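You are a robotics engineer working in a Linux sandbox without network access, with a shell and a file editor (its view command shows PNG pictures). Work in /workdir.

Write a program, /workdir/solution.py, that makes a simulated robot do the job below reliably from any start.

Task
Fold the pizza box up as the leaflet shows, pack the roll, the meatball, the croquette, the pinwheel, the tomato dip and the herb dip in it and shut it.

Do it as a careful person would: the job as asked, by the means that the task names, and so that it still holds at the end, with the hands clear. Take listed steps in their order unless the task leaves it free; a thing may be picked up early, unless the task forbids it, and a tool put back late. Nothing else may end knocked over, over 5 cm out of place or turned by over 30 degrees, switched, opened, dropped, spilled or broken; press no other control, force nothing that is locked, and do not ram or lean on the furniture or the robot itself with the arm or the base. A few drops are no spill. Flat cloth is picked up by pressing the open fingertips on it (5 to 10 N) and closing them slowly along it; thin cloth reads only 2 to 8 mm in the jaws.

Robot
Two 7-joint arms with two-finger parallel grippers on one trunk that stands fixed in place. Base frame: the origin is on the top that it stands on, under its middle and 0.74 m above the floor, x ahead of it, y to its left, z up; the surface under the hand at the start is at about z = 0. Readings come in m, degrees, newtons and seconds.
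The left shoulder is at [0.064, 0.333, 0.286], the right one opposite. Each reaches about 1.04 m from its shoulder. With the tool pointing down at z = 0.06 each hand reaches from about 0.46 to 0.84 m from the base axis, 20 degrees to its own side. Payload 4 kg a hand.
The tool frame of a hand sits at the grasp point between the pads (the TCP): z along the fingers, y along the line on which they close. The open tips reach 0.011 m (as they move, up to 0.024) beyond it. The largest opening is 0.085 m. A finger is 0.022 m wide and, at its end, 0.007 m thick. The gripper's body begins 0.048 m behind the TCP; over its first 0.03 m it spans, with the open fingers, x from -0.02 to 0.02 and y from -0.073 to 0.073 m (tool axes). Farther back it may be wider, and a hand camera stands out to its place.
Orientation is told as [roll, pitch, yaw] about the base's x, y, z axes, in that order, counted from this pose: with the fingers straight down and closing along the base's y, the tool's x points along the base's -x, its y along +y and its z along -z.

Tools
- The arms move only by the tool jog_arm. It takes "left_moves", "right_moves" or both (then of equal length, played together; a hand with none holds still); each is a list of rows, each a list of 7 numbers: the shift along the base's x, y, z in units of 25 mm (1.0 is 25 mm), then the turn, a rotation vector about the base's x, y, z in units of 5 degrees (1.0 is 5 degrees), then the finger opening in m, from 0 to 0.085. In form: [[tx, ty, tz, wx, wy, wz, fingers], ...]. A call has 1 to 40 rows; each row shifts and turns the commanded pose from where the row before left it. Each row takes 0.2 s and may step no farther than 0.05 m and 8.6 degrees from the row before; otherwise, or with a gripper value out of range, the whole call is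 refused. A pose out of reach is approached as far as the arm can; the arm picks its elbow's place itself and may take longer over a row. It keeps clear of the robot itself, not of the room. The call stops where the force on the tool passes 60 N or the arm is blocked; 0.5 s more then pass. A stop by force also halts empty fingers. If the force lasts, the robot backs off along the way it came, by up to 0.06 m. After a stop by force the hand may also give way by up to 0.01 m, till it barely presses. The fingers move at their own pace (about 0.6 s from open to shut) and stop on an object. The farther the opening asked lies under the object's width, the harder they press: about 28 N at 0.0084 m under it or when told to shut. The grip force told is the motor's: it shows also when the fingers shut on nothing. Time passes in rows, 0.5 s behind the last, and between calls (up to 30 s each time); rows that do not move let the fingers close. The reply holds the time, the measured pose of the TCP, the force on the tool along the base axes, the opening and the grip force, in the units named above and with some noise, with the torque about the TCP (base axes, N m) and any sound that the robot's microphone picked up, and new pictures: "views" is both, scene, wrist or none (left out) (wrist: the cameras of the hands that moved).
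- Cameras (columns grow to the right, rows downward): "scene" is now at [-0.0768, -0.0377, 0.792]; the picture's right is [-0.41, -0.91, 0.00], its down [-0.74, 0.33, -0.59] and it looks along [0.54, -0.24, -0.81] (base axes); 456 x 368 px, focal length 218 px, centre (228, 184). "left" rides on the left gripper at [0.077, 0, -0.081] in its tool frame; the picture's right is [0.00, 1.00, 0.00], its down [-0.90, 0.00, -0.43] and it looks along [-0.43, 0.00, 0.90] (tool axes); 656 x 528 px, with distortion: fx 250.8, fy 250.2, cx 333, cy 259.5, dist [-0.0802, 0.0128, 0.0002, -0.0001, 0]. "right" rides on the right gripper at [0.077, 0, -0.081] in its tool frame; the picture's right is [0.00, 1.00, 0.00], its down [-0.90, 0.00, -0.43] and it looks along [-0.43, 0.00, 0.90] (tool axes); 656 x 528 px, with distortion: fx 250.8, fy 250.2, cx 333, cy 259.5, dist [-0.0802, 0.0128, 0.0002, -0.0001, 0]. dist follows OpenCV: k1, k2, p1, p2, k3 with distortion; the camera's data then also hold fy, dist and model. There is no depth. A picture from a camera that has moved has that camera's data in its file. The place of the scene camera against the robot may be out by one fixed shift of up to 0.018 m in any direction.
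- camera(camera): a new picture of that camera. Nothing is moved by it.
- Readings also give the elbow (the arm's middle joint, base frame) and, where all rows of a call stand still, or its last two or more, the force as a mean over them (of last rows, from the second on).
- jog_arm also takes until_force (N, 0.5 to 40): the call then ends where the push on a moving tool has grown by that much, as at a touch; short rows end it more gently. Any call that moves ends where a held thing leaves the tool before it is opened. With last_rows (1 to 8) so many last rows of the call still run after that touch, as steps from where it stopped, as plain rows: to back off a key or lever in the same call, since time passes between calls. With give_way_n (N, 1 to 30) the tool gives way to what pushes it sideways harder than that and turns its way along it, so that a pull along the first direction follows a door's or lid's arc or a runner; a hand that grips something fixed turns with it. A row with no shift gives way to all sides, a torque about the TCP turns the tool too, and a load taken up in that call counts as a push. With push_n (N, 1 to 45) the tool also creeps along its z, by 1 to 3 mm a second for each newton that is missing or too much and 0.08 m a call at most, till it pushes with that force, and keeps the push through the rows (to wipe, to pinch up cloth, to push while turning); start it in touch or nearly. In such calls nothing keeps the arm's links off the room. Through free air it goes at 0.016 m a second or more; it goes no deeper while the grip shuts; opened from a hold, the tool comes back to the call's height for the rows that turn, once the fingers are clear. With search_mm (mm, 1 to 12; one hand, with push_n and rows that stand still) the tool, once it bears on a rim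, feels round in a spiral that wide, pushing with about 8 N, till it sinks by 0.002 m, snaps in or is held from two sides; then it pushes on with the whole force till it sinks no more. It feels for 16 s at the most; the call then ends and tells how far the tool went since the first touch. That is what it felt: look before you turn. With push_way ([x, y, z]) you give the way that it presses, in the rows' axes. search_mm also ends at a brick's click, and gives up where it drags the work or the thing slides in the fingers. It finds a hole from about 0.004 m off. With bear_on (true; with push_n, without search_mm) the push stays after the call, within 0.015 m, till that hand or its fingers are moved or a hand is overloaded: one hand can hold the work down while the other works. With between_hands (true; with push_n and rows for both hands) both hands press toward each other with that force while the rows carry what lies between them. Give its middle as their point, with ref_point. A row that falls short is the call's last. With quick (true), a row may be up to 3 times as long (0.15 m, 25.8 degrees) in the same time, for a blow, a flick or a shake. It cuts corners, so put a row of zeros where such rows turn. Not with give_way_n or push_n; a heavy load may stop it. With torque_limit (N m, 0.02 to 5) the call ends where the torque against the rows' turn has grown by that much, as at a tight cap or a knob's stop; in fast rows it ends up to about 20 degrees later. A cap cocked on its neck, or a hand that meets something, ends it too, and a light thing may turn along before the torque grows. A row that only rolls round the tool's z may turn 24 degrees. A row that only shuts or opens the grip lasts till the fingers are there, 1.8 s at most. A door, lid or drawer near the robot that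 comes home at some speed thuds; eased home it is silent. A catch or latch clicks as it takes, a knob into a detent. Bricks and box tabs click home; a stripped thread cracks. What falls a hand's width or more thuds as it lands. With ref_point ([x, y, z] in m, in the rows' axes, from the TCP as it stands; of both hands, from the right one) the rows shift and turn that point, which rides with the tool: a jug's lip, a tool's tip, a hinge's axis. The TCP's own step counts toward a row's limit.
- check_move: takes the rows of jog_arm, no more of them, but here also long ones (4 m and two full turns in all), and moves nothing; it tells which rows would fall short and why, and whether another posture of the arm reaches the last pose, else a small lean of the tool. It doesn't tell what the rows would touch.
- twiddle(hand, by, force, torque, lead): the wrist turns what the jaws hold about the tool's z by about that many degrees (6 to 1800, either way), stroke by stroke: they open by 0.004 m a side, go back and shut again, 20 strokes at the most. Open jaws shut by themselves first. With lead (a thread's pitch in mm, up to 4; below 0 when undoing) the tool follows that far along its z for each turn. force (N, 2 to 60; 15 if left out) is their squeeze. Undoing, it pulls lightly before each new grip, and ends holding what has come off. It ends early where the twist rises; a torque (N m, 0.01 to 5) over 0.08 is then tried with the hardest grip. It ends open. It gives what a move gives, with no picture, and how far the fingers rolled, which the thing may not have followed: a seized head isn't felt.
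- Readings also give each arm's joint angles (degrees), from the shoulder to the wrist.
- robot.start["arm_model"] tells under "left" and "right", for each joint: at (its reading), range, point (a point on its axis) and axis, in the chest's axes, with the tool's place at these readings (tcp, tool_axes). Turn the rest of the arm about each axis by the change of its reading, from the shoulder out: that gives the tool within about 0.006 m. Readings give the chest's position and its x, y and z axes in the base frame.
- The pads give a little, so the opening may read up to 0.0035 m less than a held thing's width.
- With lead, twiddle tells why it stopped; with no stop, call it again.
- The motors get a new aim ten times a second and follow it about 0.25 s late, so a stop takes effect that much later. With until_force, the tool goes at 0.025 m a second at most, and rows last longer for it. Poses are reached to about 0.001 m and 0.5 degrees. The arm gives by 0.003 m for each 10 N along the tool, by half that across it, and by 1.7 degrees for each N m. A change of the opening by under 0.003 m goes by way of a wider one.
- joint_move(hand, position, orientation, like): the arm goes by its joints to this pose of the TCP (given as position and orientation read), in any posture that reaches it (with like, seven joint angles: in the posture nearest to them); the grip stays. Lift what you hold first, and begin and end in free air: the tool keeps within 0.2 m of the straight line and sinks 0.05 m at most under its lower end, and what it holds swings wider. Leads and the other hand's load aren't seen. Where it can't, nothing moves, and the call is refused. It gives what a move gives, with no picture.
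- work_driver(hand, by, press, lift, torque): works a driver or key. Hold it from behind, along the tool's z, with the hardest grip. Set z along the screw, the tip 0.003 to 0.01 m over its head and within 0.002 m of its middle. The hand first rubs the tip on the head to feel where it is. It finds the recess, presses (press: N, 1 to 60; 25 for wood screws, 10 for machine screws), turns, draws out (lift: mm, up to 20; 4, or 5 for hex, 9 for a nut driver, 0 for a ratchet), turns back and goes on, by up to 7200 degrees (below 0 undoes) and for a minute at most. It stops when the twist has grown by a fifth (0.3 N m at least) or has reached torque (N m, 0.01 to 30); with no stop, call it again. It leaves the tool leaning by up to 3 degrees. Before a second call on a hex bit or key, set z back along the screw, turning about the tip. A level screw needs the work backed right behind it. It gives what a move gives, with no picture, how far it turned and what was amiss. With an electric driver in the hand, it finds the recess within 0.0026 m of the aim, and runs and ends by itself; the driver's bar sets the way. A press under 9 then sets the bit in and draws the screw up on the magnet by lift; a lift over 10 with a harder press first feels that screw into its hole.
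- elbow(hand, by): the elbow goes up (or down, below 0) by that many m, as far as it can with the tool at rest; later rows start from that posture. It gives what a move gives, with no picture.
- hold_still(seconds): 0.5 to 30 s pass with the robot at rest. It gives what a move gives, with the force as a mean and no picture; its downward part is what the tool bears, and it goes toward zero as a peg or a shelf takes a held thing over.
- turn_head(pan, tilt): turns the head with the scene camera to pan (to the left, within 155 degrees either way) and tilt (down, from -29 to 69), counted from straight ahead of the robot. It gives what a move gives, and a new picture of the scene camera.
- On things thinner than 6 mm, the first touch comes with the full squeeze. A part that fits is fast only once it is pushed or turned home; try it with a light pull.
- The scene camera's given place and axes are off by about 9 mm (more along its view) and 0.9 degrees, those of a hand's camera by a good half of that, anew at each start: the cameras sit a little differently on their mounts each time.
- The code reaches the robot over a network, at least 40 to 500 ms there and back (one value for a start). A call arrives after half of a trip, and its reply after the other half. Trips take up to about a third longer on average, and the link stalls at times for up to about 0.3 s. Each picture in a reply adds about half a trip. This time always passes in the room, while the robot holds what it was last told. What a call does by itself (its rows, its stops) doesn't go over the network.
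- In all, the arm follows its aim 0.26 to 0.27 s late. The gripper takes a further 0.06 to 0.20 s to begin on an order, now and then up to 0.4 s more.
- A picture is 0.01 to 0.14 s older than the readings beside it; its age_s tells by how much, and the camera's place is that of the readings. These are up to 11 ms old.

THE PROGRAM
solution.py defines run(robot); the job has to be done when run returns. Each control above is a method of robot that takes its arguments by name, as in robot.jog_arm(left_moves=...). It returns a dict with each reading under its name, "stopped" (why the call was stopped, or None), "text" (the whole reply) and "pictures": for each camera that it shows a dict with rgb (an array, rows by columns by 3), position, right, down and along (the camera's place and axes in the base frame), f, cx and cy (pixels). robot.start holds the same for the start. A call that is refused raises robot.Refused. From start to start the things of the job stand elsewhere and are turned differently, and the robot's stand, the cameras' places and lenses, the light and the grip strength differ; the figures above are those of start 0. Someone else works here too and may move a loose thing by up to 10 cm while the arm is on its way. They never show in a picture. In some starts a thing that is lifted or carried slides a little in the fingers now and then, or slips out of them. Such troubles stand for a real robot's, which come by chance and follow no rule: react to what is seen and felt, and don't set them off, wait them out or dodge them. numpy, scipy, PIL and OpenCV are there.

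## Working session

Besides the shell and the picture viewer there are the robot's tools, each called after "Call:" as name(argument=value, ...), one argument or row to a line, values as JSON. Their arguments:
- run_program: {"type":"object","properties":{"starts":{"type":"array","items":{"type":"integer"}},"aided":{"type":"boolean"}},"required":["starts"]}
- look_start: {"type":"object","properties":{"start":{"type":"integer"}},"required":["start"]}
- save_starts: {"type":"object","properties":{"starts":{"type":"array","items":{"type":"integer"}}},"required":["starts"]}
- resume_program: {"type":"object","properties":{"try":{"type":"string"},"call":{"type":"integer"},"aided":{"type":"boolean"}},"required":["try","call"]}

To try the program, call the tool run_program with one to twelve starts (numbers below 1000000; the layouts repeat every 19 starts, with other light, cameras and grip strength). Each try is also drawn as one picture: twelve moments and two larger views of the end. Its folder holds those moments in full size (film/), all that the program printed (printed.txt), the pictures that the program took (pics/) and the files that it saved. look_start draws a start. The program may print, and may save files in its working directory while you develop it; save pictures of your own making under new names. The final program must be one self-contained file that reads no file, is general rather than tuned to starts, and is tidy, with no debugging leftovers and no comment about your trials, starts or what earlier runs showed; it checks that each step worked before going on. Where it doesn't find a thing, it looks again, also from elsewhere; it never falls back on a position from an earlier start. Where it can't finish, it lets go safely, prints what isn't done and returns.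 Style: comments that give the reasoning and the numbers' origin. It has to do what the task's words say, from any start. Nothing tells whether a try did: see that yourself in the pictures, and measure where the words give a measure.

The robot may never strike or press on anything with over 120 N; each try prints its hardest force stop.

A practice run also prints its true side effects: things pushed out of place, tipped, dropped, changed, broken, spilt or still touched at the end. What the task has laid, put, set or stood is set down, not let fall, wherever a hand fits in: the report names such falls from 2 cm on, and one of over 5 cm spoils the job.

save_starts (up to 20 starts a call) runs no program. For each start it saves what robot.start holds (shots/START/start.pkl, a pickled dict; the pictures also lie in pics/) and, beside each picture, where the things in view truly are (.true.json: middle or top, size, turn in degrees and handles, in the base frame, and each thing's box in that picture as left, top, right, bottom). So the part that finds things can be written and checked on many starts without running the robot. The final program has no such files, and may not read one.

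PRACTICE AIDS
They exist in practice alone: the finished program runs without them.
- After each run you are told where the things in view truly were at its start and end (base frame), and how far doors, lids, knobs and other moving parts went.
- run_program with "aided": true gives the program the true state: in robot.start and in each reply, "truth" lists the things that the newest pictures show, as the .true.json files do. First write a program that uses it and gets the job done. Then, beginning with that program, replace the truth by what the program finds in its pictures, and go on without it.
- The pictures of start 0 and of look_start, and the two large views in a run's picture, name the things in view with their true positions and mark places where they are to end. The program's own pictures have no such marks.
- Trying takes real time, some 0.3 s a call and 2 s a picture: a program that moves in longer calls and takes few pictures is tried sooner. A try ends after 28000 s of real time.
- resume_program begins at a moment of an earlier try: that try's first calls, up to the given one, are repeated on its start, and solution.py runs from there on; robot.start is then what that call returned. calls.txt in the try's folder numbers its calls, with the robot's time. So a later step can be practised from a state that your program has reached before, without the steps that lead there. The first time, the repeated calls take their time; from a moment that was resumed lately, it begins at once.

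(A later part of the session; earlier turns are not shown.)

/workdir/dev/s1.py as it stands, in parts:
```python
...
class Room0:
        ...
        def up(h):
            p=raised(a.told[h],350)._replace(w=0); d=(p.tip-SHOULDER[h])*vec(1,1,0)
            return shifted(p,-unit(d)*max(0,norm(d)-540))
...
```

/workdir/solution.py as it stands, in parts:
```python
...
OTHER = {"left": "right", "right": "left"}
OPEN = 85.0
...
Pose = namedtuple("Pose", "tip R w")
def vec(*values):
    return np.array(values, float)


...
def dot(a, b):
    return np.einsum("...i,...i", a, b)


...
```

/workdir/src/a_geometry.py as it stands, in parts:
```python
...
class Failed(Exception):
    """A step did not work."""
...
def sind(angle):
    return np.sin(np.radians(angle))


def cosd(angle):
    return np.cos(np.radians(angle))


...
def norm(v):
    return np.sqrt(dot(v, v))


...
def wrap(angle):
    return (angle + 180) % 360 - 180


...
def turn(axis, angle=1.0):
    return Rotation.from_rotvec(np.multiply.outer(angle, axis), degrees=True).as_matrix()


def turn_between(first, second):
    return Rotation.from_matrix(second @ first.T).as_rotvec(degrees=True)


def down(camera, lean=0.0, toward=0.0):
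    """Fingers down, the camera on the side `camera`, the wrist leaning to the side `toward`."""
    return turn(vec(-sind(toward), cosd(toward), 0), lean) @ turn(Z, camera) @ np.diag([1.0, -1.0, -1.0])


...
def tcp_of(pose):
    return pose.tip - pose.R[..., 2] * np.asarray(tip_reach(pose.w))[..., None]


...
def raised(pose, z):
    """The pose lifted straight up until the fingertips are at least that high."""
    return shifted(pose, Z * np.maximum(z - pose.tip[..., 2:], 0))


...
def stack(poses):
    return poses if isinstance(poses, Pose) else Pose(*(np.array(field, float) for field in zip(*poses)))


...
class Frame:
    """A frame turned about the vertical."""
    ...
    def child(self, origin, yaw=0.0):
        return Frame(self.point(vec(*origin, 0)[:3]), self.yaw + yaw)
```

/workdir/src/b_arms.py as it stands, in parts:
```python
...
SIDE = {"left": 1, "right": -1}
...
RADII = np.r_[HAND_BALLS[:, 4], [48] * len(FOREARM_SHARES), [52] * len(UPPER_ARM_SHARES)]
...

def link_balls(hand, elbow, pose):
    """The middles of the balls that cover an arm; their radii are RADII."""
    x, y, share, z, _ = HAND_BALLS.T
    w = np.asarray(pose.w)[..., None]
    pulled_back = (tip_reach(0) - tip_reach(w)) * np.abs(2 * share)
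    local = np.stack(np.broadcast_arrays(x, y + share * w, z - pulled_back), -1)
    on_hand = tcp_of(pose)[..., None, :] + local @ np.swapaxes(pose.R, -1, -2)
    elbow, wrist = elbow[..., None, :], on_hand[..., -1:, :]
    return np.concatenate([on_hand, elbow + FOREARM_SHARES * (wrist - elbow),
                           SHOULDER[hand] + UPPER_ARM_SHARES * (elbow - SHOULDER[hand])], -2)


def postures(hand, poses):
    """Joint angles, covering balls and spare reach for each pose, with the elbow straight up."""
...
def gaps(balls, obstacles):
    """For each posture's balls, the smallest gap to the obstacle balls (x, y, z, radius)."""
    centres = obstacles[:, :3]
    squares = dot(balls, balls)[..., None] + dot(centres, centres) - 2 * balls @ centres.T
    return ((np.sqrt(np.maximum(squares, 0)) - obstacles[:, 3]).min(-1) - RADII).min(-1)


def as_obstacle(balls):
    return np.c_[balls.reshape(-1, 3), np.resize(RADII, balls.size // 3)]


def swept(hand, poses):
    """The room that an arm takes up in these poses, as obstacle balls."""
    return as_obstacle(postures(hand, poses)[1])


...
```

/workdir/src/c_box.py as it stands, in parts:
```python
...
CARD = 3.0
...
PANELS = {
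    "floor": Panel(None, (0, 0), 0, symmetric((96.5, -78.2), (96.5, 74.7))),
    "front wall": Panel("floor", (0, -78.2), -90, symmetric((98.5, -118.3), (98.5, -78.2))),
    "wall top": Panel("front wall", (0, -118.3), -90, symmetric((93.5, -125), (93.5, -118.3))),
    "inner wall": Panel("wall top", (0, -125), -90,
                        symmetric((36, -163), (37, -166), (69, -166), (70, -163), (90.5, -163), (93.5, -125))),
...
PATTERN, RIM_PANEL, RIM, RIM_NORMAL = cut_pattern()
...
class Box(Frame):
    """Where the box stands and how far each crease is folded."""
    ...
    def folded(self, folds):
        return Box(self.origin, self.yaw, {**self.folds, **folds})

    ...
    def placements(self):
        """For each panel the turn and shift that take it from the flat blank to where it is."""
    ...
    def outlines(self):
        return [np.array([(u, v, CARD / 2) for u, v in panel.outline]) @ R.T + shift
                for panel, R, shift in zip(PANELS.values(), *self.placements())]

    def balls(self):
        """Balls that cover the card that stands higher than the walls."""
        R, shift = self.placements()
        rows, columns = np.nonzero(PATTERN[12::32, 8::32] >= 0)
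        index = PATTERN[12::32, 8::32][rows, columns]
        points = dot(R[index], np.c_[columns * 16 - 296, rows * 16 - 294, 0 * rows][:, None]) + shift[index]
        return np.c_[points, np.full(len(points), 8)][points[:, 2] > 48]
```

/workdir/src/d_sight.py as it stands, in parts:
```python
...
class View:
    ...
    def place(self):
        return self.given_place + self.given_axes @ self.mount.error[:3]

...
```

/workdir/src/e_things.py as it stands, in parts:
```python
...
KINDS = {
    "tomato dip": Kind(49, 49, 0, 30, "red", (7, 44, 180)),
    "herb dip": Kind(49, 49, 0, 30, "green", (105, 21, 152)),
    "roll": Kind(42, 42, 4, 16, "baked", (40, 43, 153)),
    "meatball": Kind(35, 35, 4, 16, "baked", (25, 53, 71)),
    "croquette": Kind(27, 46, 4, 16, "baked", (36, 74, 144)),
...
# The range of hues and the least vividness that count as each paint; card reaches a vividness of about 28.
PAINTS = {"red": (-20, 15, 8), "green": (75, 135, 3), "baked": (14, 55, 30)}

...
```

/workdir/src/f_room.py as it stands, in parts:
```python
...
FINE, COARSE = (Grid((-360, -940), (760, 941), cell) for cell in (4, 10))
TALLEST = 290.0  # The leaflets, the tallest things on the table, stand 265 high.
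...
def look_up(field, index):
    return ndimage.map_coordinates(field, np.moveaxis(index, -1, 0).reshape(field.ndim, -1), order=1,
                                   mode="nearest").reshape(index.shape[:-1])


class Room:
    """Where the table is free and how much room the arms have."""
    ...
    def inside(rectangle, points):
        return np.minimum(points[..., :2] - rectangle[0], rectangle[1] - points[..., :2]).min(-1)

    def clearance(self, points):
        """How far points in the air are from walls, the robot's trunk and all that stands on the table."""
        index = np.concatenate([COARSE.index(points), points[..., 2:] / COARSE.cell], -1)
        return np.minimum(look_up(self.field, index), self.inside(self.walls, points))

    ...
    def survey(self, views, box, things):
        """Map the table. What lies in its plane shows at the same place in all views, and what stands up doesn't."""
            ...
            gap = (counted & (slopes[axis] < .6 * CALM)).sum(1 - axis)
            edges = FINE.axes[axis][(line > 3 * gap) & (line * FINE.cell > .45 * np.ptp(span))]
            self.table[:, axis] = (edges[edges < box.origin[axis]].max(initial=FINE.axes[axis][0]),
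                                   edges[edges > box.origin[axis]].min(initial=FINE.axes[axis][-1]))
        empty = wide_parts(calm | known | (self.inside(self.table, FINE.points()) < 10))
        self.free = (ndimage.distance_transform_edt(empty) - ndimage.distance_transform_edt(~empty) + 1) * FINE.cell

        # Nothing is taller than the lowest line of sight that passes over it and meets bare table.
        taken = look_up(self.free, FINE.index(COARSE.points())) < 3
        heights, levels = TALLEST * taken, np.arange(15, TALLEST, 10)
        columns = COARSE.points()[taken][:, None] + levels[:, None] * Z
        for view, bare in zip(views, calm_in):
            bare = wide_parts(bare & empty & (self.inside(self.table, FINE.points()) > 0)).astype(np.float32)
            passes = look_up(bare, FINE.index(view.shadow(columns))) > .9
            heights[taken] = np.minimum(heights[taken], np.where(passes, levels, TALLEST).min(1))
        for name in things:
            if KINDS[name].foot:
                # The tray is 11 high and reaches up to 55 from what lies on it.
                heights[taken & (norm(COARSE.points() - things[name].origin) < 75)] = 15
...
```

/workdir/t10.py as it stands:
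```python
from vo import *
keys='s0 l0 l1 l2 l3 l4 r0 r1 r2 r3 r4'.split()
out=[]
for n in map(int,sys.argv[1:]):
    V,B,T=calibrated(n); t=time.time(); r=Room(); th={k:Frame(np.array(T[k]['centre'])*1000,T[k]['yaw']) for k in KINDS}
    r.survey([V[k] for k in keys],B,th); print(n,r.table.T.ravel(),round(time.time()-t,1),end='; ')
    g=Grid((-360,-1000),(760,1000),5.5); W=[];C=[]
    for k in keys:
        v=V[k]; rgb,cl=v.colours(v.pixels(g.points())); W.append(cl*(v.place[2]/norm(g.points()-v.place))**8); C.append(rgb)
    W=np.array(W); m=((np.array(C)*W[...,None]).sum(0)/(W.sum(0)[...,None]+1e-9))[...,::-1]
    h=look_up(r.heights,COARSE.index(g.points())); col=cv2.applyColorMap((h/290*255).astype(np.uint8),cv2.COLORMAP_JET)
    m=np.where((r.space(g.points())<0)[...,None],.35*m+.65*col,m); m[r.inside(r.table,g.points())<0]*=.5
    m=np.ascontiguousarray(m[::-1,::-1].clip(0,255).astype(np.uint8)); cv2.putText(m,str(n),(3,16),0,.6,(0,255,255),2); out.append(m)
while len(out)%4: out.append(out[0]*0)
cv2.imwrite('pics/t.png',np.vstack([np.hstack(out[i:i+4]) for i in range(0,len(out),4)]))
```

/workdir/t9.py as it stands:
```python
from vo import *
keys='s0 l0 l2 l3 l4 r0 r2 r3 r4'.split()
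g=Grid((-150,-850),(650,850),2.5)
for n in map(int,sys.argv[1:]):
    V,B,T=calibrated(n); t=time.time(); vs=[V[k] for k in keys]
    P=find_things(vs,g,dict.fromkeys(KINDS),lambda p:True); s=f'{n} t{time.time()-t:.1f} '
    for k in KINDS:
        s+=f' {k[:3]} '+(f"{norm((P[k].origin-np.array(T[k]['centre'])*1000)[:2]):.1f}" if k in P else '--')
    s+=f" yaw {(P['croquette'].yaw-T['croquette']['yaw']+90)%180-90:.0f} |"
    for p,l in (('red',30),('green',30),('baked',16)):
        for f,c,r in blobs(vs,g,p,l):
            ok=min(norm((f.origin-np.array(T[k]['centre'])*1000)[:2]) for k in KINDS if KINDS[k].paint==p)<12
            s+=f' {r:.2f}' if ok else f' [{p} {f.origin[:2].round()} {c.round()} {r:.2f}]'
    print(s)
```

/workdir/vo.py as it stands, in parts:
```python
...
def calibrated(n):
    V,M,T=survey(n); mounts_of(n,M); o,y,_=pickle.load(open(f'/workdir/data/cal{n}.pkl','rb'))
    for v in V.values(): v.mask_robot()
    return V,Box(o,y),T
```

View /workdir/pics/t.png

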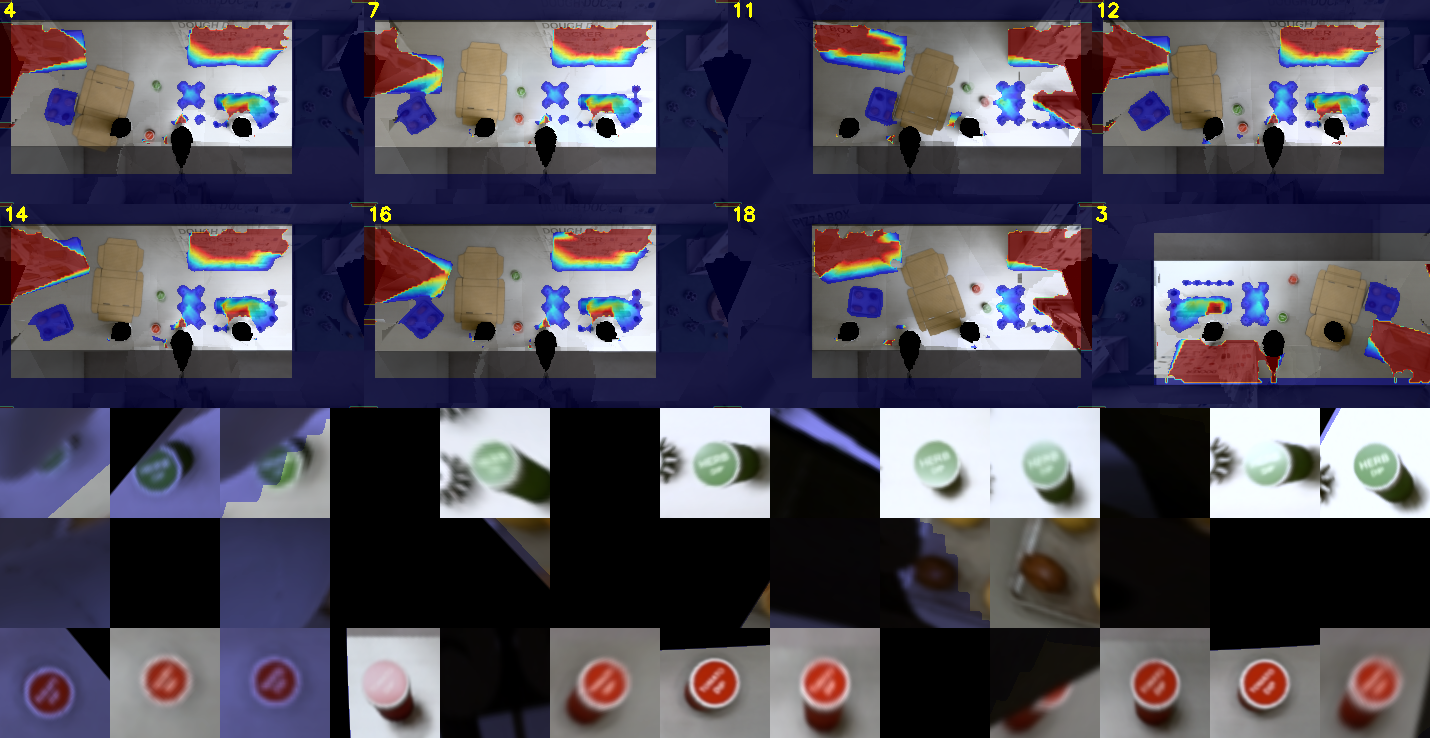

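```bash
cd /workdir
for r in 026 027 029 030 040 041 042 043 047 050; do echo "## $r"; grep -h LOOK runs/${r}_*/log.txt | sed 's/ LOOK//; s/\[.*//' | grep = | tr '\n' ' ' | cut -c1-900; echo; done; tail -22 runs/029_*/solution.py | cut -c1-250 | sed -n '/def run/,$p'; tail -14 runs/030_*/solution.py | cut -c1-250| sed -n '/def run/,$p'; sed -n '/^def main/,$p' runs/040_*/solution.py | head -8 | cut -c1-250
```

```text
## 026
#192 LBE=87 LS=91 RBE=86 RFE=85 RS=77  #204 RS=87  

## 027
#215 LFE=87 RBE=86 RFE=85 RS=87  #219 WT=12  #226 FW=77 IW=6 LFE=89 RFE=88 WT=24  #229 FW=38 IW=2 LFE=87 RFE=85 WT=14  #236 FW=91 IW=12 LS=90 RFE=91 WT=50  #238 FW=89 WT=78  #240 FW=87 RFE=89 RS=90 WT=98  #242 IW=29  #244 IW=50  #246 FW=50 IW=22 RFE=85 RS=87 WT=56  

## 029
#259 FW=88 IW=57 LBE=87 LFE=89 LS=90 RBE=86 RFE=89 RS=90 WT=98  #261 IW=66 WT=93  #263 IW=80 WT=84  #265 FW=90 IW=109 WT=71  #267 BW=2  #269 BW=0 WT=73  #271 IW=107  #273 IW=102 WT=76  

## 030
#278 FW=89 IW=98 LBE=87 LS=90 RBE=86 RFE=90 RS=90 WT=81  #280 IW=95 WT=84  #297 LLW=24  #300 LLW=167  #303 LLW=90  

## 040
#292 FW=89 IW=94 LFE=90 RBE=86 RFE=90 RS=90 WT=85  #302 LBE=87  #306 LLW=6 LS=90  #308 LLW=48  #311 LLW=21  #329 RLW=19  #331 RLW=56  #334 RLW=26  #348 LF=25  #350 LF=66  #353 LF=31  #367 L=4 LF=34  #369 L=13 LF=36  #371 L=36  #373 L=91 LF=33  #375 L=116  

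## 041
#370 FW=89 IW=94 LBE=86 LFE=90 LS=90 L=8 LF=31 RFE=90 RS=89 WT=85  #372 BW=48 L=12 LF=-4  #374 L=9 LF=14  #376 BW=87 LBE=89 LLW=21 LF=16  #378 BW=91 L=30 RLW=26  #379 RBE=90  #381 L=25 LF=19  #384 BW=76 LF=3 RBE=88  #386 BW=57 L=14 LF=-4  #388 BW=46 LBE=87  

## 042
#370 FW=89 IW=94 LBE=86 LFE=90 LS=90 L=9 LF=36 RFE=90 WT=85  #373 BW=86 LBE=89 L=6 LF=20  #375 LBE=87 LLW=21 L=2 LF=98 RLW=26 RS=89  #377 BW=47 LF=51  #380 L=0  #384 BW=38  #393 LF=65  #397 LF=62  

## 043
#384 BW=91 FW=89 LBE=90 LLW=21 LS=90 L=29 LF=50 RLW=26 WT=85  #387 L=22 LF=74  #389 L=13 LF=94  #391 BW=75 IW=94 LBE=88 L=16 LF=121  #394 LFE=90 L=12 LF=150  #396 L=11 LF=172  #398 LF=95  

## 047
#416 FW=89 IW=94 LS=90 RBE=86 RS=89 WT=85  #424 BW=43 LBE=87 LLW=21 L=10 LF=95 RLW=26  #427 BW=40 LLW=40 RLW=46  #430 BW=38 LLW=89 RLW=83  #433 LLW=116 L=9 RLW=92  #436 BW=41 LLW=60 RLW=48  

## 050
#546 FW=89 IW=94 LLW=87 L=74 LF=94 RLW=87 RS=89 WT=85  #549 L=77  #552 L=84  #555 L=89  #558 L=91  

def run(robot):
    j=begin(robot); a=j.arms; L,R=HANDS
    fr=crease(j.box,'front wall')
    c=min((90,270),key=lambda c:norm(turn_between(a.told[R].R,fr.R@down(c))))
    def G(o,z,lean,w): return fr.pose(vec(o,0,z)-turn(Y,lean)@X*w/2,down(c,lean),w)
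    j.legs(R,[[G(2,9,0,24)],[G(2,11,0,17)],[G(1,14,0,10)],[G(-3,17,0,0)],[G(-3,20,0,0)],[G(-3,14,0,0)],[G(-3,9,0,0)],[G(10,13,0,28)],[G(10,70,0,28)]])
def run(robot):
    j=begin(robot); a=j.arms; L,R=HANDS
    fr=crease(j.box,'front wall')
    c=min((90,270),key=lambda c:norm(turn_between(a.told[R].R,fr.R@down(c))))
    def G(o,z,lean,w): return fr.pose(vec(o,0,z)-turn(Y,lean)@X*w/2,down(c,lean),w)
    a.move(R,G(-4,70,0,0),G(-4,48,0,0))
    j.legs(R,[[G(-4,40,0,0)],[G(-4,35,0,0)],[G(-4,70,0,0)]])
    mark(j,'home'); j.floor=75
    j.fold_flat('left wing',32,8,[(u,v) for u in (0,45) for v in (160,210)],(-15,15)); mark(j,'lw')
    j.fold_flat('right wing',32,10,[(u,v) for u in (0,-45) for v in (160,210)],(-15,15)); mark(j,'rw')
    j.fold_flat('flap',32,12,[(u,v) for u in (-30,0,30) for v in (150,180)],(-25,0,25)); mark(j,'flap')
def main(j,a,L,R):
    j.floor=75
    j.carry_box(Frame((285,-50),197)); mark(j,'moved')
    precrease(j,'left wing',32,[(u,v) for u in (0,45) for v in (170,210)],(-15,15))
    precrease(j,'right wing',32,[(u,v) for u in (0,-45) for v in (170,210)],(-15,15))
    precrease(j,'flap',32,[(u,150) for u in (-30,0,30)],(-25,0,25)); mark(j,'creased')
    def route(c):
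        fr=crease(j.box,'back wall')
```

```bash
cd /workdir && python3 - <<'E'
s=open('src/b_arms.py').read()
s=s.replace('''def link_balls(hand, elbow, pose):
    """The middles of the balls that cover an arm; their radii are RADII."""
    x, y, share''','''def hand_balls(pose):
    x, y, share''')
s=s.replace('''    on_hand = tcp_of(pose)[..., None, :] + local @ np.swapaxes(pose.R, -1, -2)
''','''    return tcp_of(pose)[..., None, :] + local @ np.swapaxes(pose.R, -1, -2)


def link_balls(hand, elbow, pose):
    """The middles of the balls that cover an arm; their radii are RADII."""
    on_hand = hand_balls(pose)
''')
s=s.replace('''obstacles[:, 3]).min(-1) - RADII).min(-1)''','''obstacles[:, 3]).min(-1, initial=999) - RADII[:balls.shape[-2]]).min(-1)''')
s=s.replace('''np.resize(RADII, balls.size // 3)''','''np.resize(RADII[:balls.shape[-2]], balls.size // 3)''')
open('src/b_arms.py','w').write(s)
s=open('src/c_box.py').read()
a=s.index("    def balls(self):")
s=s[:a]+'''    def at(self, origin, yaw):
        return Box(origin, yaw, self.folds)

    def points(self):
        """Points all over the card and along its rims, under 20 apart."""
        R, shift = self.placements()
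        rows, columns = np.nonzero(PATTERN[12::36, 24::36] >= 0)
        index = np.r_[PATTERN[12::36, 24::36][rows, columns], RIM_PANEL[::3]]
        flat = np.vstack([np.c_[columns * 18 - 288, rows * 18 - 294, 0 * rows], RIM[::3]])
        return dot(R[index], flat[:, None]) + shift[index]

    def balls(self, above=48):
        """Balls that cover the card above that height; the walls are 43 high."""
        points = self.points()
        return np.c_[points, np.full(len(points), 6)][points[:, 2] > above]


'''
open('src/c_box.py','w').write(s)
s=open('src/f_room.py').read()
s=s.replace('''        taken = look_up(self.free, FINE.index(COARSE.points())) < 3
        heights, levels = TALLEST * taken, np.arange(15, TALLEST, 10)
''','''        free = look_up(self.free, FINE.index(COARSE.points()))
        taken, levels = free < 3, np.arange(15, TALLEST, 10)
        # A tall thing would be smeared widely over the map, so narrow patches are low.
        heights = taken * np.clip(-8 * ndimage.minimum_filter(free, 11), 15, TALLEST)
''')
open('src/f_room.py','w').write(s)
s=open('src/e_things.py').read()
s=s.replace('(75, 135, 3)','(75, 150, 3)')
open('src/e_things.py','w').write(s)
E
cat > src/g_steps.py <<'E'
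# ---------------------------------------------------------------- the steps, as poses in the box's own frame
#
# A crease that is folded to some angle and let go rests at about 0.61 of it less 7 degrees. So a panel that is to
# stand upright by itself has to be folded to about 160 degrees.

BLANK = Box()
HOVER = 75.0
SIDES = [name + " side" for name in HANDS]
EARS = ["%s %s ear" % (name, end) for name in HANDS for end in ("front", "back")]
WINGS = [name + " wing" for name in HANDS]
WALLS_UP = dict.fromkeys(SIDES + EARS, 88.0)
FRONT_LOCKED = {"front wall": 89.3, "wall top": 85.0, "inner wall": 94.0}
# Where each thing goes in the box, and the direction across its grip. The inside measures 166 by 116.
SLOTS = {"tomato dip": ((0, 30), 90), "herb dip": ((0, -26), 90), "roll": ((-55, -28), 0),
         "meatball": ((-55, 32), 0), "croquette": ((55, 32), 0), "pinwheel": ((55, -28), 0)}


def thinned(poses):
    """Enough of the poses to tell the room that they need."""
    kept = []
    for pose in poses[-1:] + poses:
        if all(norm(pose.tip - other.tip) + 4 * norm(turn_between(pose.R, other.R)) > 40 for other in kept):
            kept.append(pose)
    return stack(kept)


class Route:
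    """One way for the working hand to do a step: lists of poses, and the crease that they refer to."""

    def __init__(self, *legs, crease=None, camera=None):
        self.legs, self.crease, self.camera = legs, crease, camera


class Step:
    """A piece of work.

    action: the name of the method of Job that does it. routes: a list of them, or one list for each hand.
    helps: what the other hand may do meanwhile, as a list of choices for the whole route or as one list for each leg;
    a choice is a list of poses. folds: how the card is expected to rest afterwards. hover: a safe height.
    """

    def __init__(self, name, action, routes, helps, folds, hover=HOVER, subject=None):
        self.name, self.action, self.helps, self.folds = name, action, helps, folds
        self.hover, self.subject = hover, subject
        self.routes = routes if isinstance(routes, dict) else dict.fromkeys(HANDS, routes)
        self.help_poses = [stack([stack(poses + [raised(poses[0], hover)]) for poses in choices]) for choices in helps]
        self.key_poses, self.fitting = {}, {}
        for route in set(sum(self.routes.values(), [])):
            legs = [[raised(leg[0], hover), raised(leg[-1], hover)] + leg for leg in route.legs]
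            self.key_poses[route] = [thinned(leg) for leg in (legs if len(helps) > 1 else [sum(legs, [])])]
            # Whether the two hands keep clear of each other doesn't depend on where the box stands.
            self.fitting[route] = [gaps(hand_balls(choices), as_obstacle(hand_balls(keys))).min(-1) > 0
                                   for choices, keys in zip(self.help_poses, self.key_poses[route])]


def pusher(frame, camera, out, z, lean=2.0):
    """Shut fingers whose leading lower edge lies `out` from the crease and `z` over the table."""
    return frame.pose(vec(out, 0, z) + turn(Y, lean) @ X * 11, down(camera, lean))


def hook(frame, camera, out, z, lean, w):
    """Open fingers across the crease, with the end of the outer pad at `out` and `z`.

    An open finger curls up when its back is loaded, so only its pad may push.
    """
    return frame.pose(vec(out, 0, z) - turn(Y, lean) @ X * w / 2, down(camera, lean), w)


def hold(u, v, z, lean, toward, camera=0, w=0.0):
    """Fingertips that stand on the card with their lower edge."""
    return Pose(vec(u, v, z + 11 * sind(lean)), down(toward + camera, lean, toward), w)


def holds(spots, *states):
    """Ways to hold the card down at these spots that keep clear of its raised panels in all these states."""
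    card = np.vstack([BLANK.folded(folds).balls(8) for folds in states])
    poses = [hold(u, v, CARD, *way) for u, v in spots
             for way in itertools.product((12, 25, 36), range(0, 360, 30), (0, 180))]
    return [[pose] for pose, gap in zip(poses, gaps(hand_balls(stack(poses)), card)) if gap > 4]


def prising(name, length, angle, places, beyond=()):
    """Routes that get under a panel's edge and push it up to that angle; `beyond` adds points (out, z)."""
    rising = [((length - 4) * cosd(a) + 1.5 * sind(a), max(2, length * sind(a) - 10.5))
              for a in np.linspace(18, angle, angle // 9)]
    return [Route([pusher(BLANK.crease(name, along), camera, *point) for point in [(length + 7, 3), *rising, *beyond]],
                  crease=BLANK.crease(name, along), camera=camera) for along in places for camera in (0, 180)]


def side_step(hand):
    name = hand + " side"
    # The ears meet the table as the side comes over, and stay splayed.
    folds = {name: 89, hand + " front ear": -30, hand + " back ear": -30}
    return Step("fold up the " + name, "fold_side", prising(name, 39.5, 90, [0], [(-20, 27), (-27, 20), (-30, 14.5)]),
                [holds([(u * SIDE[hand], 0) for u in (0, 30, 55)], dict.fromkeys(SIDES, 90))], folds, subject=name)


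def ear_step(name):
    side, end = -SIDE[name.split()[0]], np.sign(PANELS[name].outward)
    hinge = vec(96.5 * side, PANELS[name].hinge[1], 7)

    def stroke(camera, angles):
        """The fingers touch the ear 33 from its crease; shut, they measure 22 by 23."""
        return [Pose(hinge + 33 * vec(-side * sind(a), end * cosd(a), 0)
                     + (11 * abs(sind(a)) + 11.5 * abs(cosd(a)) + 1.5) * vec(side * cosd(a), end * sind(a), 0),
                     down(camera), 0.0) for a in angles]

    routes = [Route(stroke(camera, np.linspace(-55, 165, 24)), stroke(camera, np.linspace(165, 70, 10)))
              for camera in range(0, 360, 90)]
    spots = [(-40 * side, 20), (-40 * side, -20), (0, -25 * end)]
    return Step("fold in the " + name, "fold_ear", routes, [holds(spots, WALLS_UP, dict.fromkeys(SIDES, 90))],
                {name: 86, PANELS[name].parent: 82}, subject=name)


def straighten_step(hand):
    name = hand + " side"
    routes = [Route([pusher(BLANK.crease(name, along), camera, out, 22) for out in (24, -2, 15)])
              for along in (-30, 30) for camera in (0, 180)]
    spots = [(40 * SIDE[hand], 20), (40 * SIDE[hand], -20), (0, 25), (0, -25)]
    return Step("straighten the " + name, "straighten", routes, [holds(spots, WALLS_UP)], {name: 89}, subject=name)


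def front_steps():
    frame = BLANK.crease("front wall")
    helps = [holds([(0, 10), (0, 35), (-40, 25), (40, 25)], WALLS_UP)]
    # Pushing the inner wall's edge would only curl it. So it is prised up, and a leaning finger reaches under it.
    lift = [(88, 5, 30), (66, 5, 30)] + [(66 * cosd(a) + 1.5 * sind(a), 1.5 + 62 * sind(a), min(30, (90 - a) / 2))
                                         for a in range(10, 91, 10)]
    routes = [Route([pusher(frame, camera, 92, 0), pusher(frame, camera, 60, 30)],
                    [hook(frame, across, *point, 50) for point in lift], crease=frame.child((42, 0)), camera=camera)
              for camera in (0, 180) for across in (90, 270)]
    raising = Step("raise the front wall", "raise_front", routes, helps,
                   {"front wall": 38, "wall top": 14, "inner wall": 2}, 100)

    # Shut fingers roll the inner wall over the ears. Then the jaws take both walls and squeeze them together,
    # rising as they do so that the tabs clear the floor. A press from above clicks the tabs into their slots.
    roll = [(82, 45), (47, 62), (7, 70), (-19, 70), (-31, 58), (-31, 42), (-29, 33), (-26, 25), (-20, 20), (-28, 40),
            (-23, 66), (-3, 95)]
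    pinch = [(50, 90, 30, 70), (50, 25, 30, 70), (25, 27, 30, 70), (2, 35, 30, 70), *[(2, 35, 30, 36)] * 4,
             (2, 32, 15, 33), (2, 27, 5, 30), (2, 20, 0, 24), (2, 9, 0, 24), (2, 11, 0, 17), (1, 14, 0, 10), (-3, 17, 0, 0)]
    routes = [Route([hook(frame, camera, *point, 0, 0) for point in roll],
                    [hook(frame, camera, *point) for point in pinch], crease=frame, camera=camera) for camera in (90, 270)]
    return [[raising], [Step("roll the front wall over and lock it", "lock_front", routes, helps, FRONT_LOCKED, 100)]]


def loosening_steps():
    """Once the lid is in the air nothing backs its creases, so they are started while it still lies on the table."""
    steps = [Step("start the crease of the " + name, "loosen", prising(name, 32, 66, [-15, 15]),
                  [holds([(u * SIDE[hand], 198) for u in (0, 45)], WALLS_UP)], {name: 25}, subject=name)
             for hand, name in zip(HANDS, WINGS)]
    return steps + [Step("start the crease of the flap", "loosen", prising("flap", 32, 66, [0]),
                         [holds([(0, 150), (0, 180)], WALLS_UP)], {"flap": 31}, subject="flap")]


def on_lid(slope, reach, depth=0.0):
    """The point (v, z) that lies `reach` along the lid and `depth` outside it, when the lid rises at that slope."""
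    wall = min(slope - 8, 90)
    return vec(74.7 + 40 * cosd(wall) + reach * cosd(slope) + depth * sind(slope),
               1.5 + 40 * sind(wall) + reach * sind(slope) - depth * cosd(slope))


def lid_steps():
    frame = BLANK.crease("back wall")
    helps = [[[hold(u, -28, CARD, 30, toward, camera)] for u in (-30, 0, 30) for toward in (250, 270, 290)
              for camera in (0, 180)]]

    def grip(camera, slope, pull, bearing, w=0, back=0, out=19):
        """A grip on the flap, whose crease is 183 from the back wall's. The pull keeps the lid's own crease straight."""
        return frame.pose(vec((183 + pull) * cosd(slope) + out * cosd(bearing) + back, 0,
                              1.5 + (183 + pull) * sind(slope) + out * sind(bearing)), down(camera, 90 - bearing), w)

    take = [(0, 0, 55, 36, 8, 45), (0, 0, 55, 36, 6), (0, 0, 55, 36, 0, 20)]
    swing = [(0, 0, 55), (3, 6, 55), (10, 8, 55), (20, 8, 60), (30, 8, 68), (40, 6, 76), (55, 4, 88), (72, 3, 100),
             (90, 3, 114), (75, 2, 120), (60, 2, 126), (45, 2, 130), (32, 2, 132), (45, 2, 115), (47, 2, 100)]
    routes = [Route(*([grip(camera, *point) for point in leg] for leg in (take, swing))) for camera in (90, 270)]
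    back_wall = Step("raise the back wall", "raise_back", routes, helps, {"back wall": 39, "lid": 1, "flap": 51})

    def jaw(camera, slope, short, w):
        """The outer pad behind the lid, `short` of its far end."""
        wall = min(slope, 90)
        return hook(frame, camera, 40 * cosd(wall) + (143 - short) * cosd(slope) + 1.5 * sind(slope),
                    1.5 + 40 * sind(wall) + (143 - short) * sind(slope) - 1.5 * cosd(slope), 35, w)

    # One pad tips the lid forward till the flap lies against the other, and the jaws then fold it flat.
    tip_over = [(30, 6, 85), (45, 8, 85), (60, 12, 85), (75, 20, 85), (92, 30, 85), (105, 38, 85), (120, 45, 85)]
    squeeze = [(120, 63.5, 85), (115, 61, 76), (105, 48.5, 56), (88, 38, 34), (70, 28, 18), (57, 26, 2)]
    routes = [Route([hook(frame, camera, 180, 140, 35, 85), hook(frame, camera, 178, 90, 35, 85)]
                    + [jaw(camera, *point) for point in tip_over], [jaw(camera, *point) for point in squeeze])
              for camera in (90, 270)]
    return [[back_wall], [Step("fold the flap", "fold_flap", routes, helps, {"back wall": 43, "lid": 10, "flap": 96}, 190)]]


def on_wing(side, camera, slope, out, reach=100, deep=30):
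    """Shut fingers beside the raised lid. They overlap its crease, so they fold the wing no farther than square."""
    v, z = on_lid(slope, reach)
    return pusher(BLANK.child((93.5 * side, v), 90 - 90 * side), camera, out - deep * sind(8), z - deep, 8)


def on_corner(side, camera, slope, reach, out, drop=0):
    """Open fingers, one beside a wing and one behind the lid."""
    v, z = on_lid(slope, reach, 1.5)
    tilt = turn(vec(0, cosd(38), -sind(38)), 11.5 * side)
    across = tilt @ X * side * OPEN
    return Pose(vec(side * (93.5 + out) - across[0], v, z - drop) + across / 2 + tilt @ Y * 11, tilt @ down(camera), OPEN)


def wings_step():
    squeezes = [[on_wing(side, camera, *point) for point in ((49, 35), (50, 5), (52, -9))]
                for side in (1, -1) for camera in (0, 180)]
    return Step("fold in the wings", "fold_wings", [Route(leg) for leg in squeezes], [squeezes],
                dict.fromkeys(WINGS, 48), 190)


def closing_steps():
    # The wings spring out past the walls, so both hands keep them pressed in while the lid comes down.
    over = [(38, 150, 26, 10), (45, 143, 26, 16), (60, 143, 26, 18), (75, 143, 26, 20), (90, 120, 26), (105, 114, 26),
            (120, 108, 26), (130, 105, 26)]
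    slopes = (130, 138, 146, 154, 163)
    routes = [Route([on_corner(side, camera, *point) for point in over],
                    [on_corner(side, camera, slope, 105, out)
                     for slope, out in [(130, 26), (130, 5), *zip(slopes, [-9] * 5), (163, 6)]])
              for side in (1, -1) for camera in (90, 270)]
    front_holds = [[hold(u, -75 + 11 * cosd(lean), 43, lean, 270)] for u in (-30, 30) for lean in (14, 24)]
    squeezes = [[on_wing(side, camera, slope, out, 105, 24)
                 for slope, out in [(130, 30), (130, 5), *zip(slopes, [-6] * 5), (163, 10)]]
                for side in (1, -1) for camera in (0, 180)]
    tuck = Step("tuck in the wings", "tuck_wings", routes, [front_holds, squeezes],
                {"back wall": 90, "lid": 70, **dict.fromkeys(WINGS, 87)}, 130)
    routes = [Route([pusher(BLANK.child((0, 0), 90), camera, *on_lid(slope, 132, 1.5), 0)
                     for slope in (145, 158, 166, 170, 175, 180, 184)]) for camera in (0, 180)]
    return [tuck, Step("press the lid shut", "shut_lid", routes, [], {"lid": 91}, 140)]


def grips(name):
    """Ways to hold a thing, in a frame at its foot: upright first, and leaning where an arm needs that."""
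    kind = KINDS[name]
    # The fingertips stay over the tray's rim.
    return [Pose(vec(0, 0, 12.5 - kind.foot + 11 * sind(abs(lean))) - turn(Y, lean) @ Z * 4 + Z * 4, down(camera, lean),
                 kind.width) for lean in (0, 18, -18) for camera in (0, 180)]


def packing_step(name, usable):
    """`usable` lists for each hand the grips with which it can pick the thing up."""
    spot, yaw = SLOTS[name]
    routes = {hand: [Route([Frame((*spot, CARD), yaw + half).pose(*grip)], crease=grip) for grip in usable[hand]
                     for half in (0, 180)] for hand in HANDS}
    return Step("pack the " + name, "pack", routes, [], {}, 90, subject=name)


def folding_steps():
    """In the leaflet's order; within a group the order is free."""
    return [[side_step(hand) for hand in HANDS], [ear_step(name) for name in EARS],
            [straighten_step(hand) for hand in HANDS], *front_steps(), loosening_steps(), *lid_steps(), [wings_step()]]


E
cat > src/h_plan.py <<'E'
# ---------------------------------------------------------------- where to do each step

NEEDED = 10.0  # The margin that a plan leaves, since the box creeps by some mm under each fold.
AMPLE = 25.0
Choice = namedtuple("Choice", "margin hand route helps")


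def choices(arms, step, box, avoid):
    """For each hand and route, the margin with which the step can be done, and that of each help."""
    if step.action == "pack":
        avoid = box.balls()
    ranked = [(min(arms.ease(hand, box.pose(*keys), avoid).min() for keys in step.key_poses[route]), hand, route)
              for hand in HANDS for route in step.routes[hand]]
    helpers = {}
    for ease, hand, route in sorted(ranked, key=lambda entry: -entry[0]):
        helps = []
        for phase, poses in enumerate(step.help_poses if ease > 0 else ()):
            if (hand, phase) not in helpers:
                poses = box.pose(*poses)
                backed = np.where(poses.tip[..., 2] < 15, arms.room.inside(arms.room.table, poses.tip) - 10, np.inf)
                helpers[hand, phase] = (np.minimum(arms.ease(OTHER[hand], poses, avoid), backed).min(-1),
                                        postures(OTHER[hand], poses)[1])
            margins, balls = helpers[hand, phase]
            margins = np.where(step.fitting[route][phase], margins, -99)
            margins[margins > 0] = np.minimum(margins[margins > 0], gaps(
                balls[margins > 0], swept(hand, box.pose(*step.key_poses[route][phase]))).min(-1))
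            helps.append(margins)
        yield ease, Choice(min([ease] + [margins.max() for margins in helps]), hand, route, helps)


def best_margin(arms, step, box, avoid):
    best = -99.0
    for ease, choice in choices(arms, step, box, avoid):
        best = max(best, choice.margin)
        if best >= min(ease, AMPLE):
            break
    return best


class Ways:
    """The places to which the box can be slid from where it stands, and the ways there."""

    def __init__(self, room, box, avoid):
        self.room, self.avoid = room, avoid
        points = box.at((0, 0), 0).points()
        cells = np.round(points / (22, 22, 30))
        self.points = np.vstack([points[np.unique(cells, axis=0, return_index=True)[1]], *box.at((0, 0), 0).outlines()])
        # A flat blank offers no hold to turn it by.
        turns = np.arange(0, 360, 6) if wall_grips(box) else [0]
        start = vec(*box.origin[:2], box.yaw)
        axes = [np.arange(low + (value - low) % 20, high, 20) for value, low, high in
                zip(start, np.minimum(start[:2] - 1, (120, -520)), np.maximum(start[:2] + 1, (540, 520)))]
        self.nodes = np.stack(np.meshgrid(*axes, box.yaw + np.array(turns), indexing="ij"), -1)
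        numbers = np.arange(self.nodes.size // 3).reshape(self.nodes.shape[:3])
        self.spaces = np.concatenate([self.space(sheet.reshape(-1, 3)) for sheet in self.nodes])
        self.nodes = self.nodes.reshape(-1, 3)
        first = self.nearest(start)
        costs = np.where(self.spaces < min(self.spaces[first], 4) - 4, np.inf, 1 + np.maximum(20 - self.spaces, 0) ** 2 / 16)
        padded = np.pad(np.pad(numbers, [(1, 1), (1, 1), (0, 0)], "edge"), [(0, 0), (0, 0), (1, 1)], "wrap")
        links = []
        for shift in list(itertools.product((0, 1, 2), repeat=3))[:13]:
            a, b = numbers.ravel(), padded[tuple(slice(k, k + n) for k, n in zip(shift, numbers.shape))].ravel()
            usable = np.isfinite(costs[a] + costs[b]) & (a != b) & (len(turns) > 1 or shift[2] == 1)
            a, b = a[usable], b[usable]
            links.append((self.apart(self.nodes[a], self.nodes[b]) * (costs[a] + costs[b]) / 2, a, b))
        lengths, a, b = map(np.concatenate, zip(*links))
        self.lengths, self.before = dijkstra(sparse.csr_matrix((lengths, (a, b)), (len(costs),) * 2), False, first, True)

    @staticmethod
    def apart(a, b):
        """Between places (x, y, yaw); a degree moves the card by about 2.5."""
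        return np.hypot(norm((a - b)[..., :2]), 2.5 * wrap((a - b)[..., 2]))

    def nearest(self, place):
        return np.argmin(self.apart(self.nodes, place))

    def space(self, places):
        """For each place, how far the card is from all else, and the middle of the floor from overhanging."""
        points = self.points @ np.swapaxes(turn(Z, places[:, 2]), 1, 2) + (places * vec(1, 1, 0))[:, None]
        low, high = points[:, self.points[:, 2] < 45], points[:, self.points[:, 2] > 25]
        spaces = [self.room.space(low), self.room.clearance(high), self.room.inside(self.room.table, places)[:, None] - 65]
        spaces += [norm((low - ball[:3])[..., :2]) - ball[3] for ball in self.avoid]
        return np.hstack(spaces).min(1)

    def between(self, a, b):
        return np.linspace(a, np.r_[b[:2], a[2] + wrap(b[2] - a[2])], int(self.apart(a, b) / 8) + 2)

    def to(self, goal):
        """Close places along a way to the goal that runs straight wherever there is room."""
        chain = [self.nearest(goal)]
        if np.isinf(self.lengths[chain[0]]):
            raise Failed("no free way for the box")
        while self.before[chain[0]] >= 0:
            chain.insert(0, self.before[chain[0]])
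        stops, way, here = np.vstack([self.nodes[chain], goal]), [self.nodes[chain[:1]]], 0
        spaces = np.minimum(self.space(stops), 18)
        while here < len(stops) - 1:
            there = next((k for k in range(len(stops) - 1, here + 1, -1)
                          if self.space(self.between(stops[here], stops[k])).min() > spaces[here:k + 1].min() - 1), here + 1)
            way.append(self.between(stops[here], stops[there])[1:])
            here = there
        return np.vstack(way)


def wall_grips(box):
    """Ways to take hold of the walls that stand upright, in the box's own frame."""
    walls = [name for name in SIDES if box.folds[name] > 65] + ["front wall"] * int(box.folds["inner wall"] > 80)
    return [BLANK.crease(name, along).pose((-3.4 * (name == "front wall"), 0, 15 + lean / 5), down(camera, lean, toward),
                                           26 + 80 * abs(cosd(box.folds[name])))
            for name in walls for along in (0, -45, 45) for camera in (90, 270)
            for lean, toward in ((0, 0), (20, 90), (20, 270))]


def run_at(arms, groups, box, avoid):
    """The steps that can be done one after the other with the box at this place, and a score for the place."""
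    done, least = [], AMPLE
    for group in groups:
        margins = np.array([best_margin(arms, step, box, avoid) for step in group])
        able = margins >= NEEDED
        if group[-1].action == "shut_lid" and not able.all():
            # The box isn't to be moved once it is packed.
            able[:] = False
        done += [step for step, can in zip(group, able) if can]
        least = margins[able].min(initial=least)
        if not able.all():
            return done, len(done) + .4 * np.clip(1 + (margins[~able] - NEEDED) / 60, 0, 1).mean() + .4 * least / AMPLE
        for step in group:
            box = box.folded(step.folds)
    return done, len(done) + .4 * least / AMPLE


def plan_stations(arms, groups, box, avoid):
    """Places for the box, each with the way there and as long a run of steps as the two arms can do there."""
    stations, random = [], np.random.default_rng(0)
    way, steps = vec(*box.origin[:2], box.yaw)[None], run_at(arms, groups, box, avoid)[0]
    while True:
        stations.append((box, way, steps))
        for step in steps:
            box = box.folded(step.folds)
        groups = [rest for rest in ([step for step in group if step not in steps] for group in groups) if rest]
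        if not groups:
            return stations
        ways, tried = Ways(arms.room, box, avoid), {}
        open_places = np.flatnonzero(np.isfinite(ways.lengths) & (ways.spaces > 12))
        # Random places first, then ever closer neighbours of the best.
        for count, parents, spread in ((160, 0, 0), (10, 6, 80), (10, 3, 45), (10, 2, 30), (10, 1, 30)):
            best = sorted(tried, key=lambda node: -tried[node][1])[:parents]
            for near in [open_places[ways.apart(ways.nodes[open_places], ways.nodes[node]) < spread]
                         for node in best] or [open_places]:
                for node in random.permutation(np.setdiff1d(near, list(tried)))[:count]:
                    steps, score = run_at(arms, groups, box.at(ways.nodes[node, :2], ways.nodes[node, 2]), avoid)
                    tried[node] = steps, score - min(ways.lengths[node], 3000) / 10000
        node = max(tried, key=lambda node: tried[node][1] + 9 * bool(tried[node][0]), default=None)
        if node is None or not tried[node][0]:
            raise Failed("there is no place where the arms can " + groups[0][0].name)
        way, steps = ways.to(ways.nodes[node]), tried[node][0]
        box = box.at(ways.nodes[node, :2], ways.nodes[node, 2])


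E
cat > t12.py <<'E'
from vo import *
keys='s0 l0 l1 l2 l3 l4 r0 r1 r2 r3 r4'.split()
def short(s): return ''.join(w[0] for w in s.name.split() if w not in('the','of','in','up','and','it'))
def setup(n):
    V,B,T=calibrated(n); r=Room(); th={k:Frame(np.array(T[k]['centre'])*1000,T[k]['yaw']) for k in KINDS}
    r.survey([V[k] for k in keys],B,th); a=object.__new__(Arms); a.room=r
    return a,B,th
if __name__=='__main__':
  t=time.time(); G=folding_steps(); C=closing_steps(); print('steps',time.time()-t)
  for n in map(int,sys.argv[1:]):
    a,B,th=setup(n); t=time.time()
    def usable(k): 
        f=th[k]; out={}
        for h in HANDS:
            ok=[g for g in grips(k) if a.ease(h,[raised(Frame((*f.origin[:2],KINDS[k].foot),f.yaw+y).pose(*g),z) for y in range(0,360,180 if k=='croquette' else 30) for z in (45,90)]).reshape(-1,2).min(1).max()>10]
            out[h]=ok[:1] if ok and ok[0].R[2,2]<-.99 else ok
        return out
    groups=G+[[packing_step(k,usable(k)) for k in KINDS]+C]
    avoid=np.array([(*th[k].origin,25) for k in KINDS if KINDS[k].foot])
    try:
        st=plan_stations(a,groups,B,avoid)
        print(n,f'{time.time()-t:.0f}s',' | '.join(f"({b.origin[0]:.0f},{b.origin[1]:.0f},{b.yaw:.0f}) "+' '.join(short(s) for s in ss if s.action!='pack') for b,w,ss in st),flush=True)
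    except Failed as e: print(n,e,flush=True)
E
export OMP_NUM_THREADS=1 OPENBLAS_NUM_THREADS=1; (timeout 550 python3 t12.py 17 0 8 > /tmp/a.txt 2>&1 &  timeout 550 python3 t12.py 14 11 4 > /tmp/b.txt 2>&1; wait); cat /tmp/a.txt /tmp/b.txt
```

```text
steps 0.6085362434387207
17 there is no place where the arms can fold the flap
0 there is no place where the arms can fold the flap
8 there is no place where the arms can fold the flap
steps 0.578871488571167
14 there is no place where the arms can fold the flap
11 there is no place where the arms can fold the flap
4 there is no place where the arms can fold the flap
```

```bash
cd /workdir && cat > t13.py <<'E'
from t12 import *
for s in sum(folding_steps(),[])+closing_steps():
    print(s.name,[len(h) for h in s.helps],[[(len(k.tip),int(f.sum()),int(gaps(hand_balls(c),as_obstacle(hand_balls(k))).min(-1).max())) for c,k,f in zip(s.help_poses,s.key_poses[r],s.fitting[r])] for r in s.routes['left']])
E
python3 t13.py
```

```text
fold up the left side [172] [[(5, 91, 78)], [(5, 9, 19)]]
fold up the right side [174] [[(5, 91, 78)], [(5, 11, 19)]]
fold in the left front ear [184] [[(6, 56, 54)], [(6, 77, 69)], [(6, 103, 86)], [(6, 101, 73)]]
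fold in the left back ear [183] [[(6, 51, 51)], [(6, 97, 70)], [(6, 102, 86)], [(6, 75, 69)]]
fold in the right front ear [184] [[(6, 104, 86)], [(6, 78, 69)], [(6, 56, 54)], [(6, 102, 73)]]
fold in the right back ear [183] [[(6, 102, 86)], [(6, 97, 70)], [(6, 51, 51)], [(6, 75, 69)]]
straighten the left side [246] [[(2, 206, 137)], [(2, 107, 79)], [(2, 206, 137)], [(2, 107, 79)]]
straighten the right side [246] [[(2, 207, 137)], [(2, 108, 79)], [(2, 207, 137)], [(2, 108, 79)]]
raise the front wall [240] [[(9, 39, 31)], [(9, 39, 31)], [(9, 39, 31)], [(9, 39, 31)]]
roll the front wall over and lock it [240] [[(9, 36, 33)], [(9, 36, 33)]]
start the crease of the left wing [140] [[(2, 110, 129)], [(2, 50, 67)], [(2, 111, 129)], [(2, 50, 67)]]
start the crease of the right wing [140] [[(2, 111, 129)], [(2, 50, 67)], [(2, 110, 129)], [(2, 50, 67)]]
start the crease of the flap [138] [[(2, 87, 101)], [(2, 24, 42)]]
raise the back wall [18] [[(14, 18, 57)], [(14, 18, 57)]]
fold the flap [18] [[(8, 2, 2)], [(8, 2, 2)]]
fold in the wings [4] [[(4, 2, 135)], [(4, 2, 68)], [(4, 2, 135)], [(4, 2, 68)]]
tuck in the wings [4, 4] [[(5, 4, 80), (3, 1, 54)], [(5, 2, 31), (3, 1, 54)], [(5, 4, 80), (3, 1, 54)], [(5, 2, 31), (3, 1, 54)]]
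press the lid shut [] [[], []]
```

```bash
cd /workdir && python3 - <<'E'
s=open('src/g_steps.py').read()
s=s.replace("""    helps = [[[hold(u, -28, CARD, 30, toward, camera)] for u in (-30, 0, 30) for toward in (250, 270, 290)
              for camera in (0, 180)]]""","""    # The holding hand leans out over the front wall, away from where the lid swings.
    helps = [[[hold(u, -27, CARD, *way)] for u in (-35, 0, 35)
              for way in itertools.product((30, 37), (245, 270, 295), (0, 180))]]""")
open('src/g_steps.py','w').write(s)
E
python3 t13.py | grep 'fold the flap'; export OMP_NUM_THREADS=1 OPENBLAS_NUM_THREADS=1; (timeout 550 python3 t12.py 17 0 8 > /tmp/a.txt 2>&1 &  timeout 550 python3 t12.py 14 11 4 > /tmp/b.txt 2>&1; wait); cat /tmp/a.txt /tmp/b.txt
```

```text
fold the flap [36] [[(8, 6, 11)], [(8, 6, 11)]]
steps 0.5859451293945312
17 34s (238,-306,121) frs | (338,-106,175) fls flfe flbe frfe frbe sls srs rfw rfwol sclw scrw | (338,-126,-167) scf rbw ff | (358,-46,169) fw tw pls
0 30s (233,-250,81) frs | (353,-110,171) fls flfe flbe frfe frbe sls srs rfw rfwol sclw scrw | (313,-230,-15) scf rbw ff fw | (353,-90,93) tw pls
8 46s (191,66,74) fls | (251,26,92) frs flfe flbe frfe frbe sls srs | (251,66,32) rfw rfwol sclw scrw | (251,186,-166) scf rbw ff fw | (251,46,158) tw pls
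steps 0.6150414943695068
14 31s (277,352,-95) frs | (377,192,19) fls flfe flbe frfe frbe sls srs | (437,312,151) rfw rfwol sclw scrw scf | (437,172,31) rbw ff fw tw pls
11 28s (197,-82,-107)  | (237,-102,-107) fls | (437,-202,151) frs flfe flbe frfe frbe sls srs rfw rfwol sclw scrw | (297,-82,-143) scf rbw ff | (397,-142,121) fw tw pls
4 32s (221,418,75) fls | (381,298,39) frs flfe flbe frfe frbe sls srs rfw rfwol | (321,338,159) sclw scrw scf | (441,198,33) rbw ff fw tw pls
```

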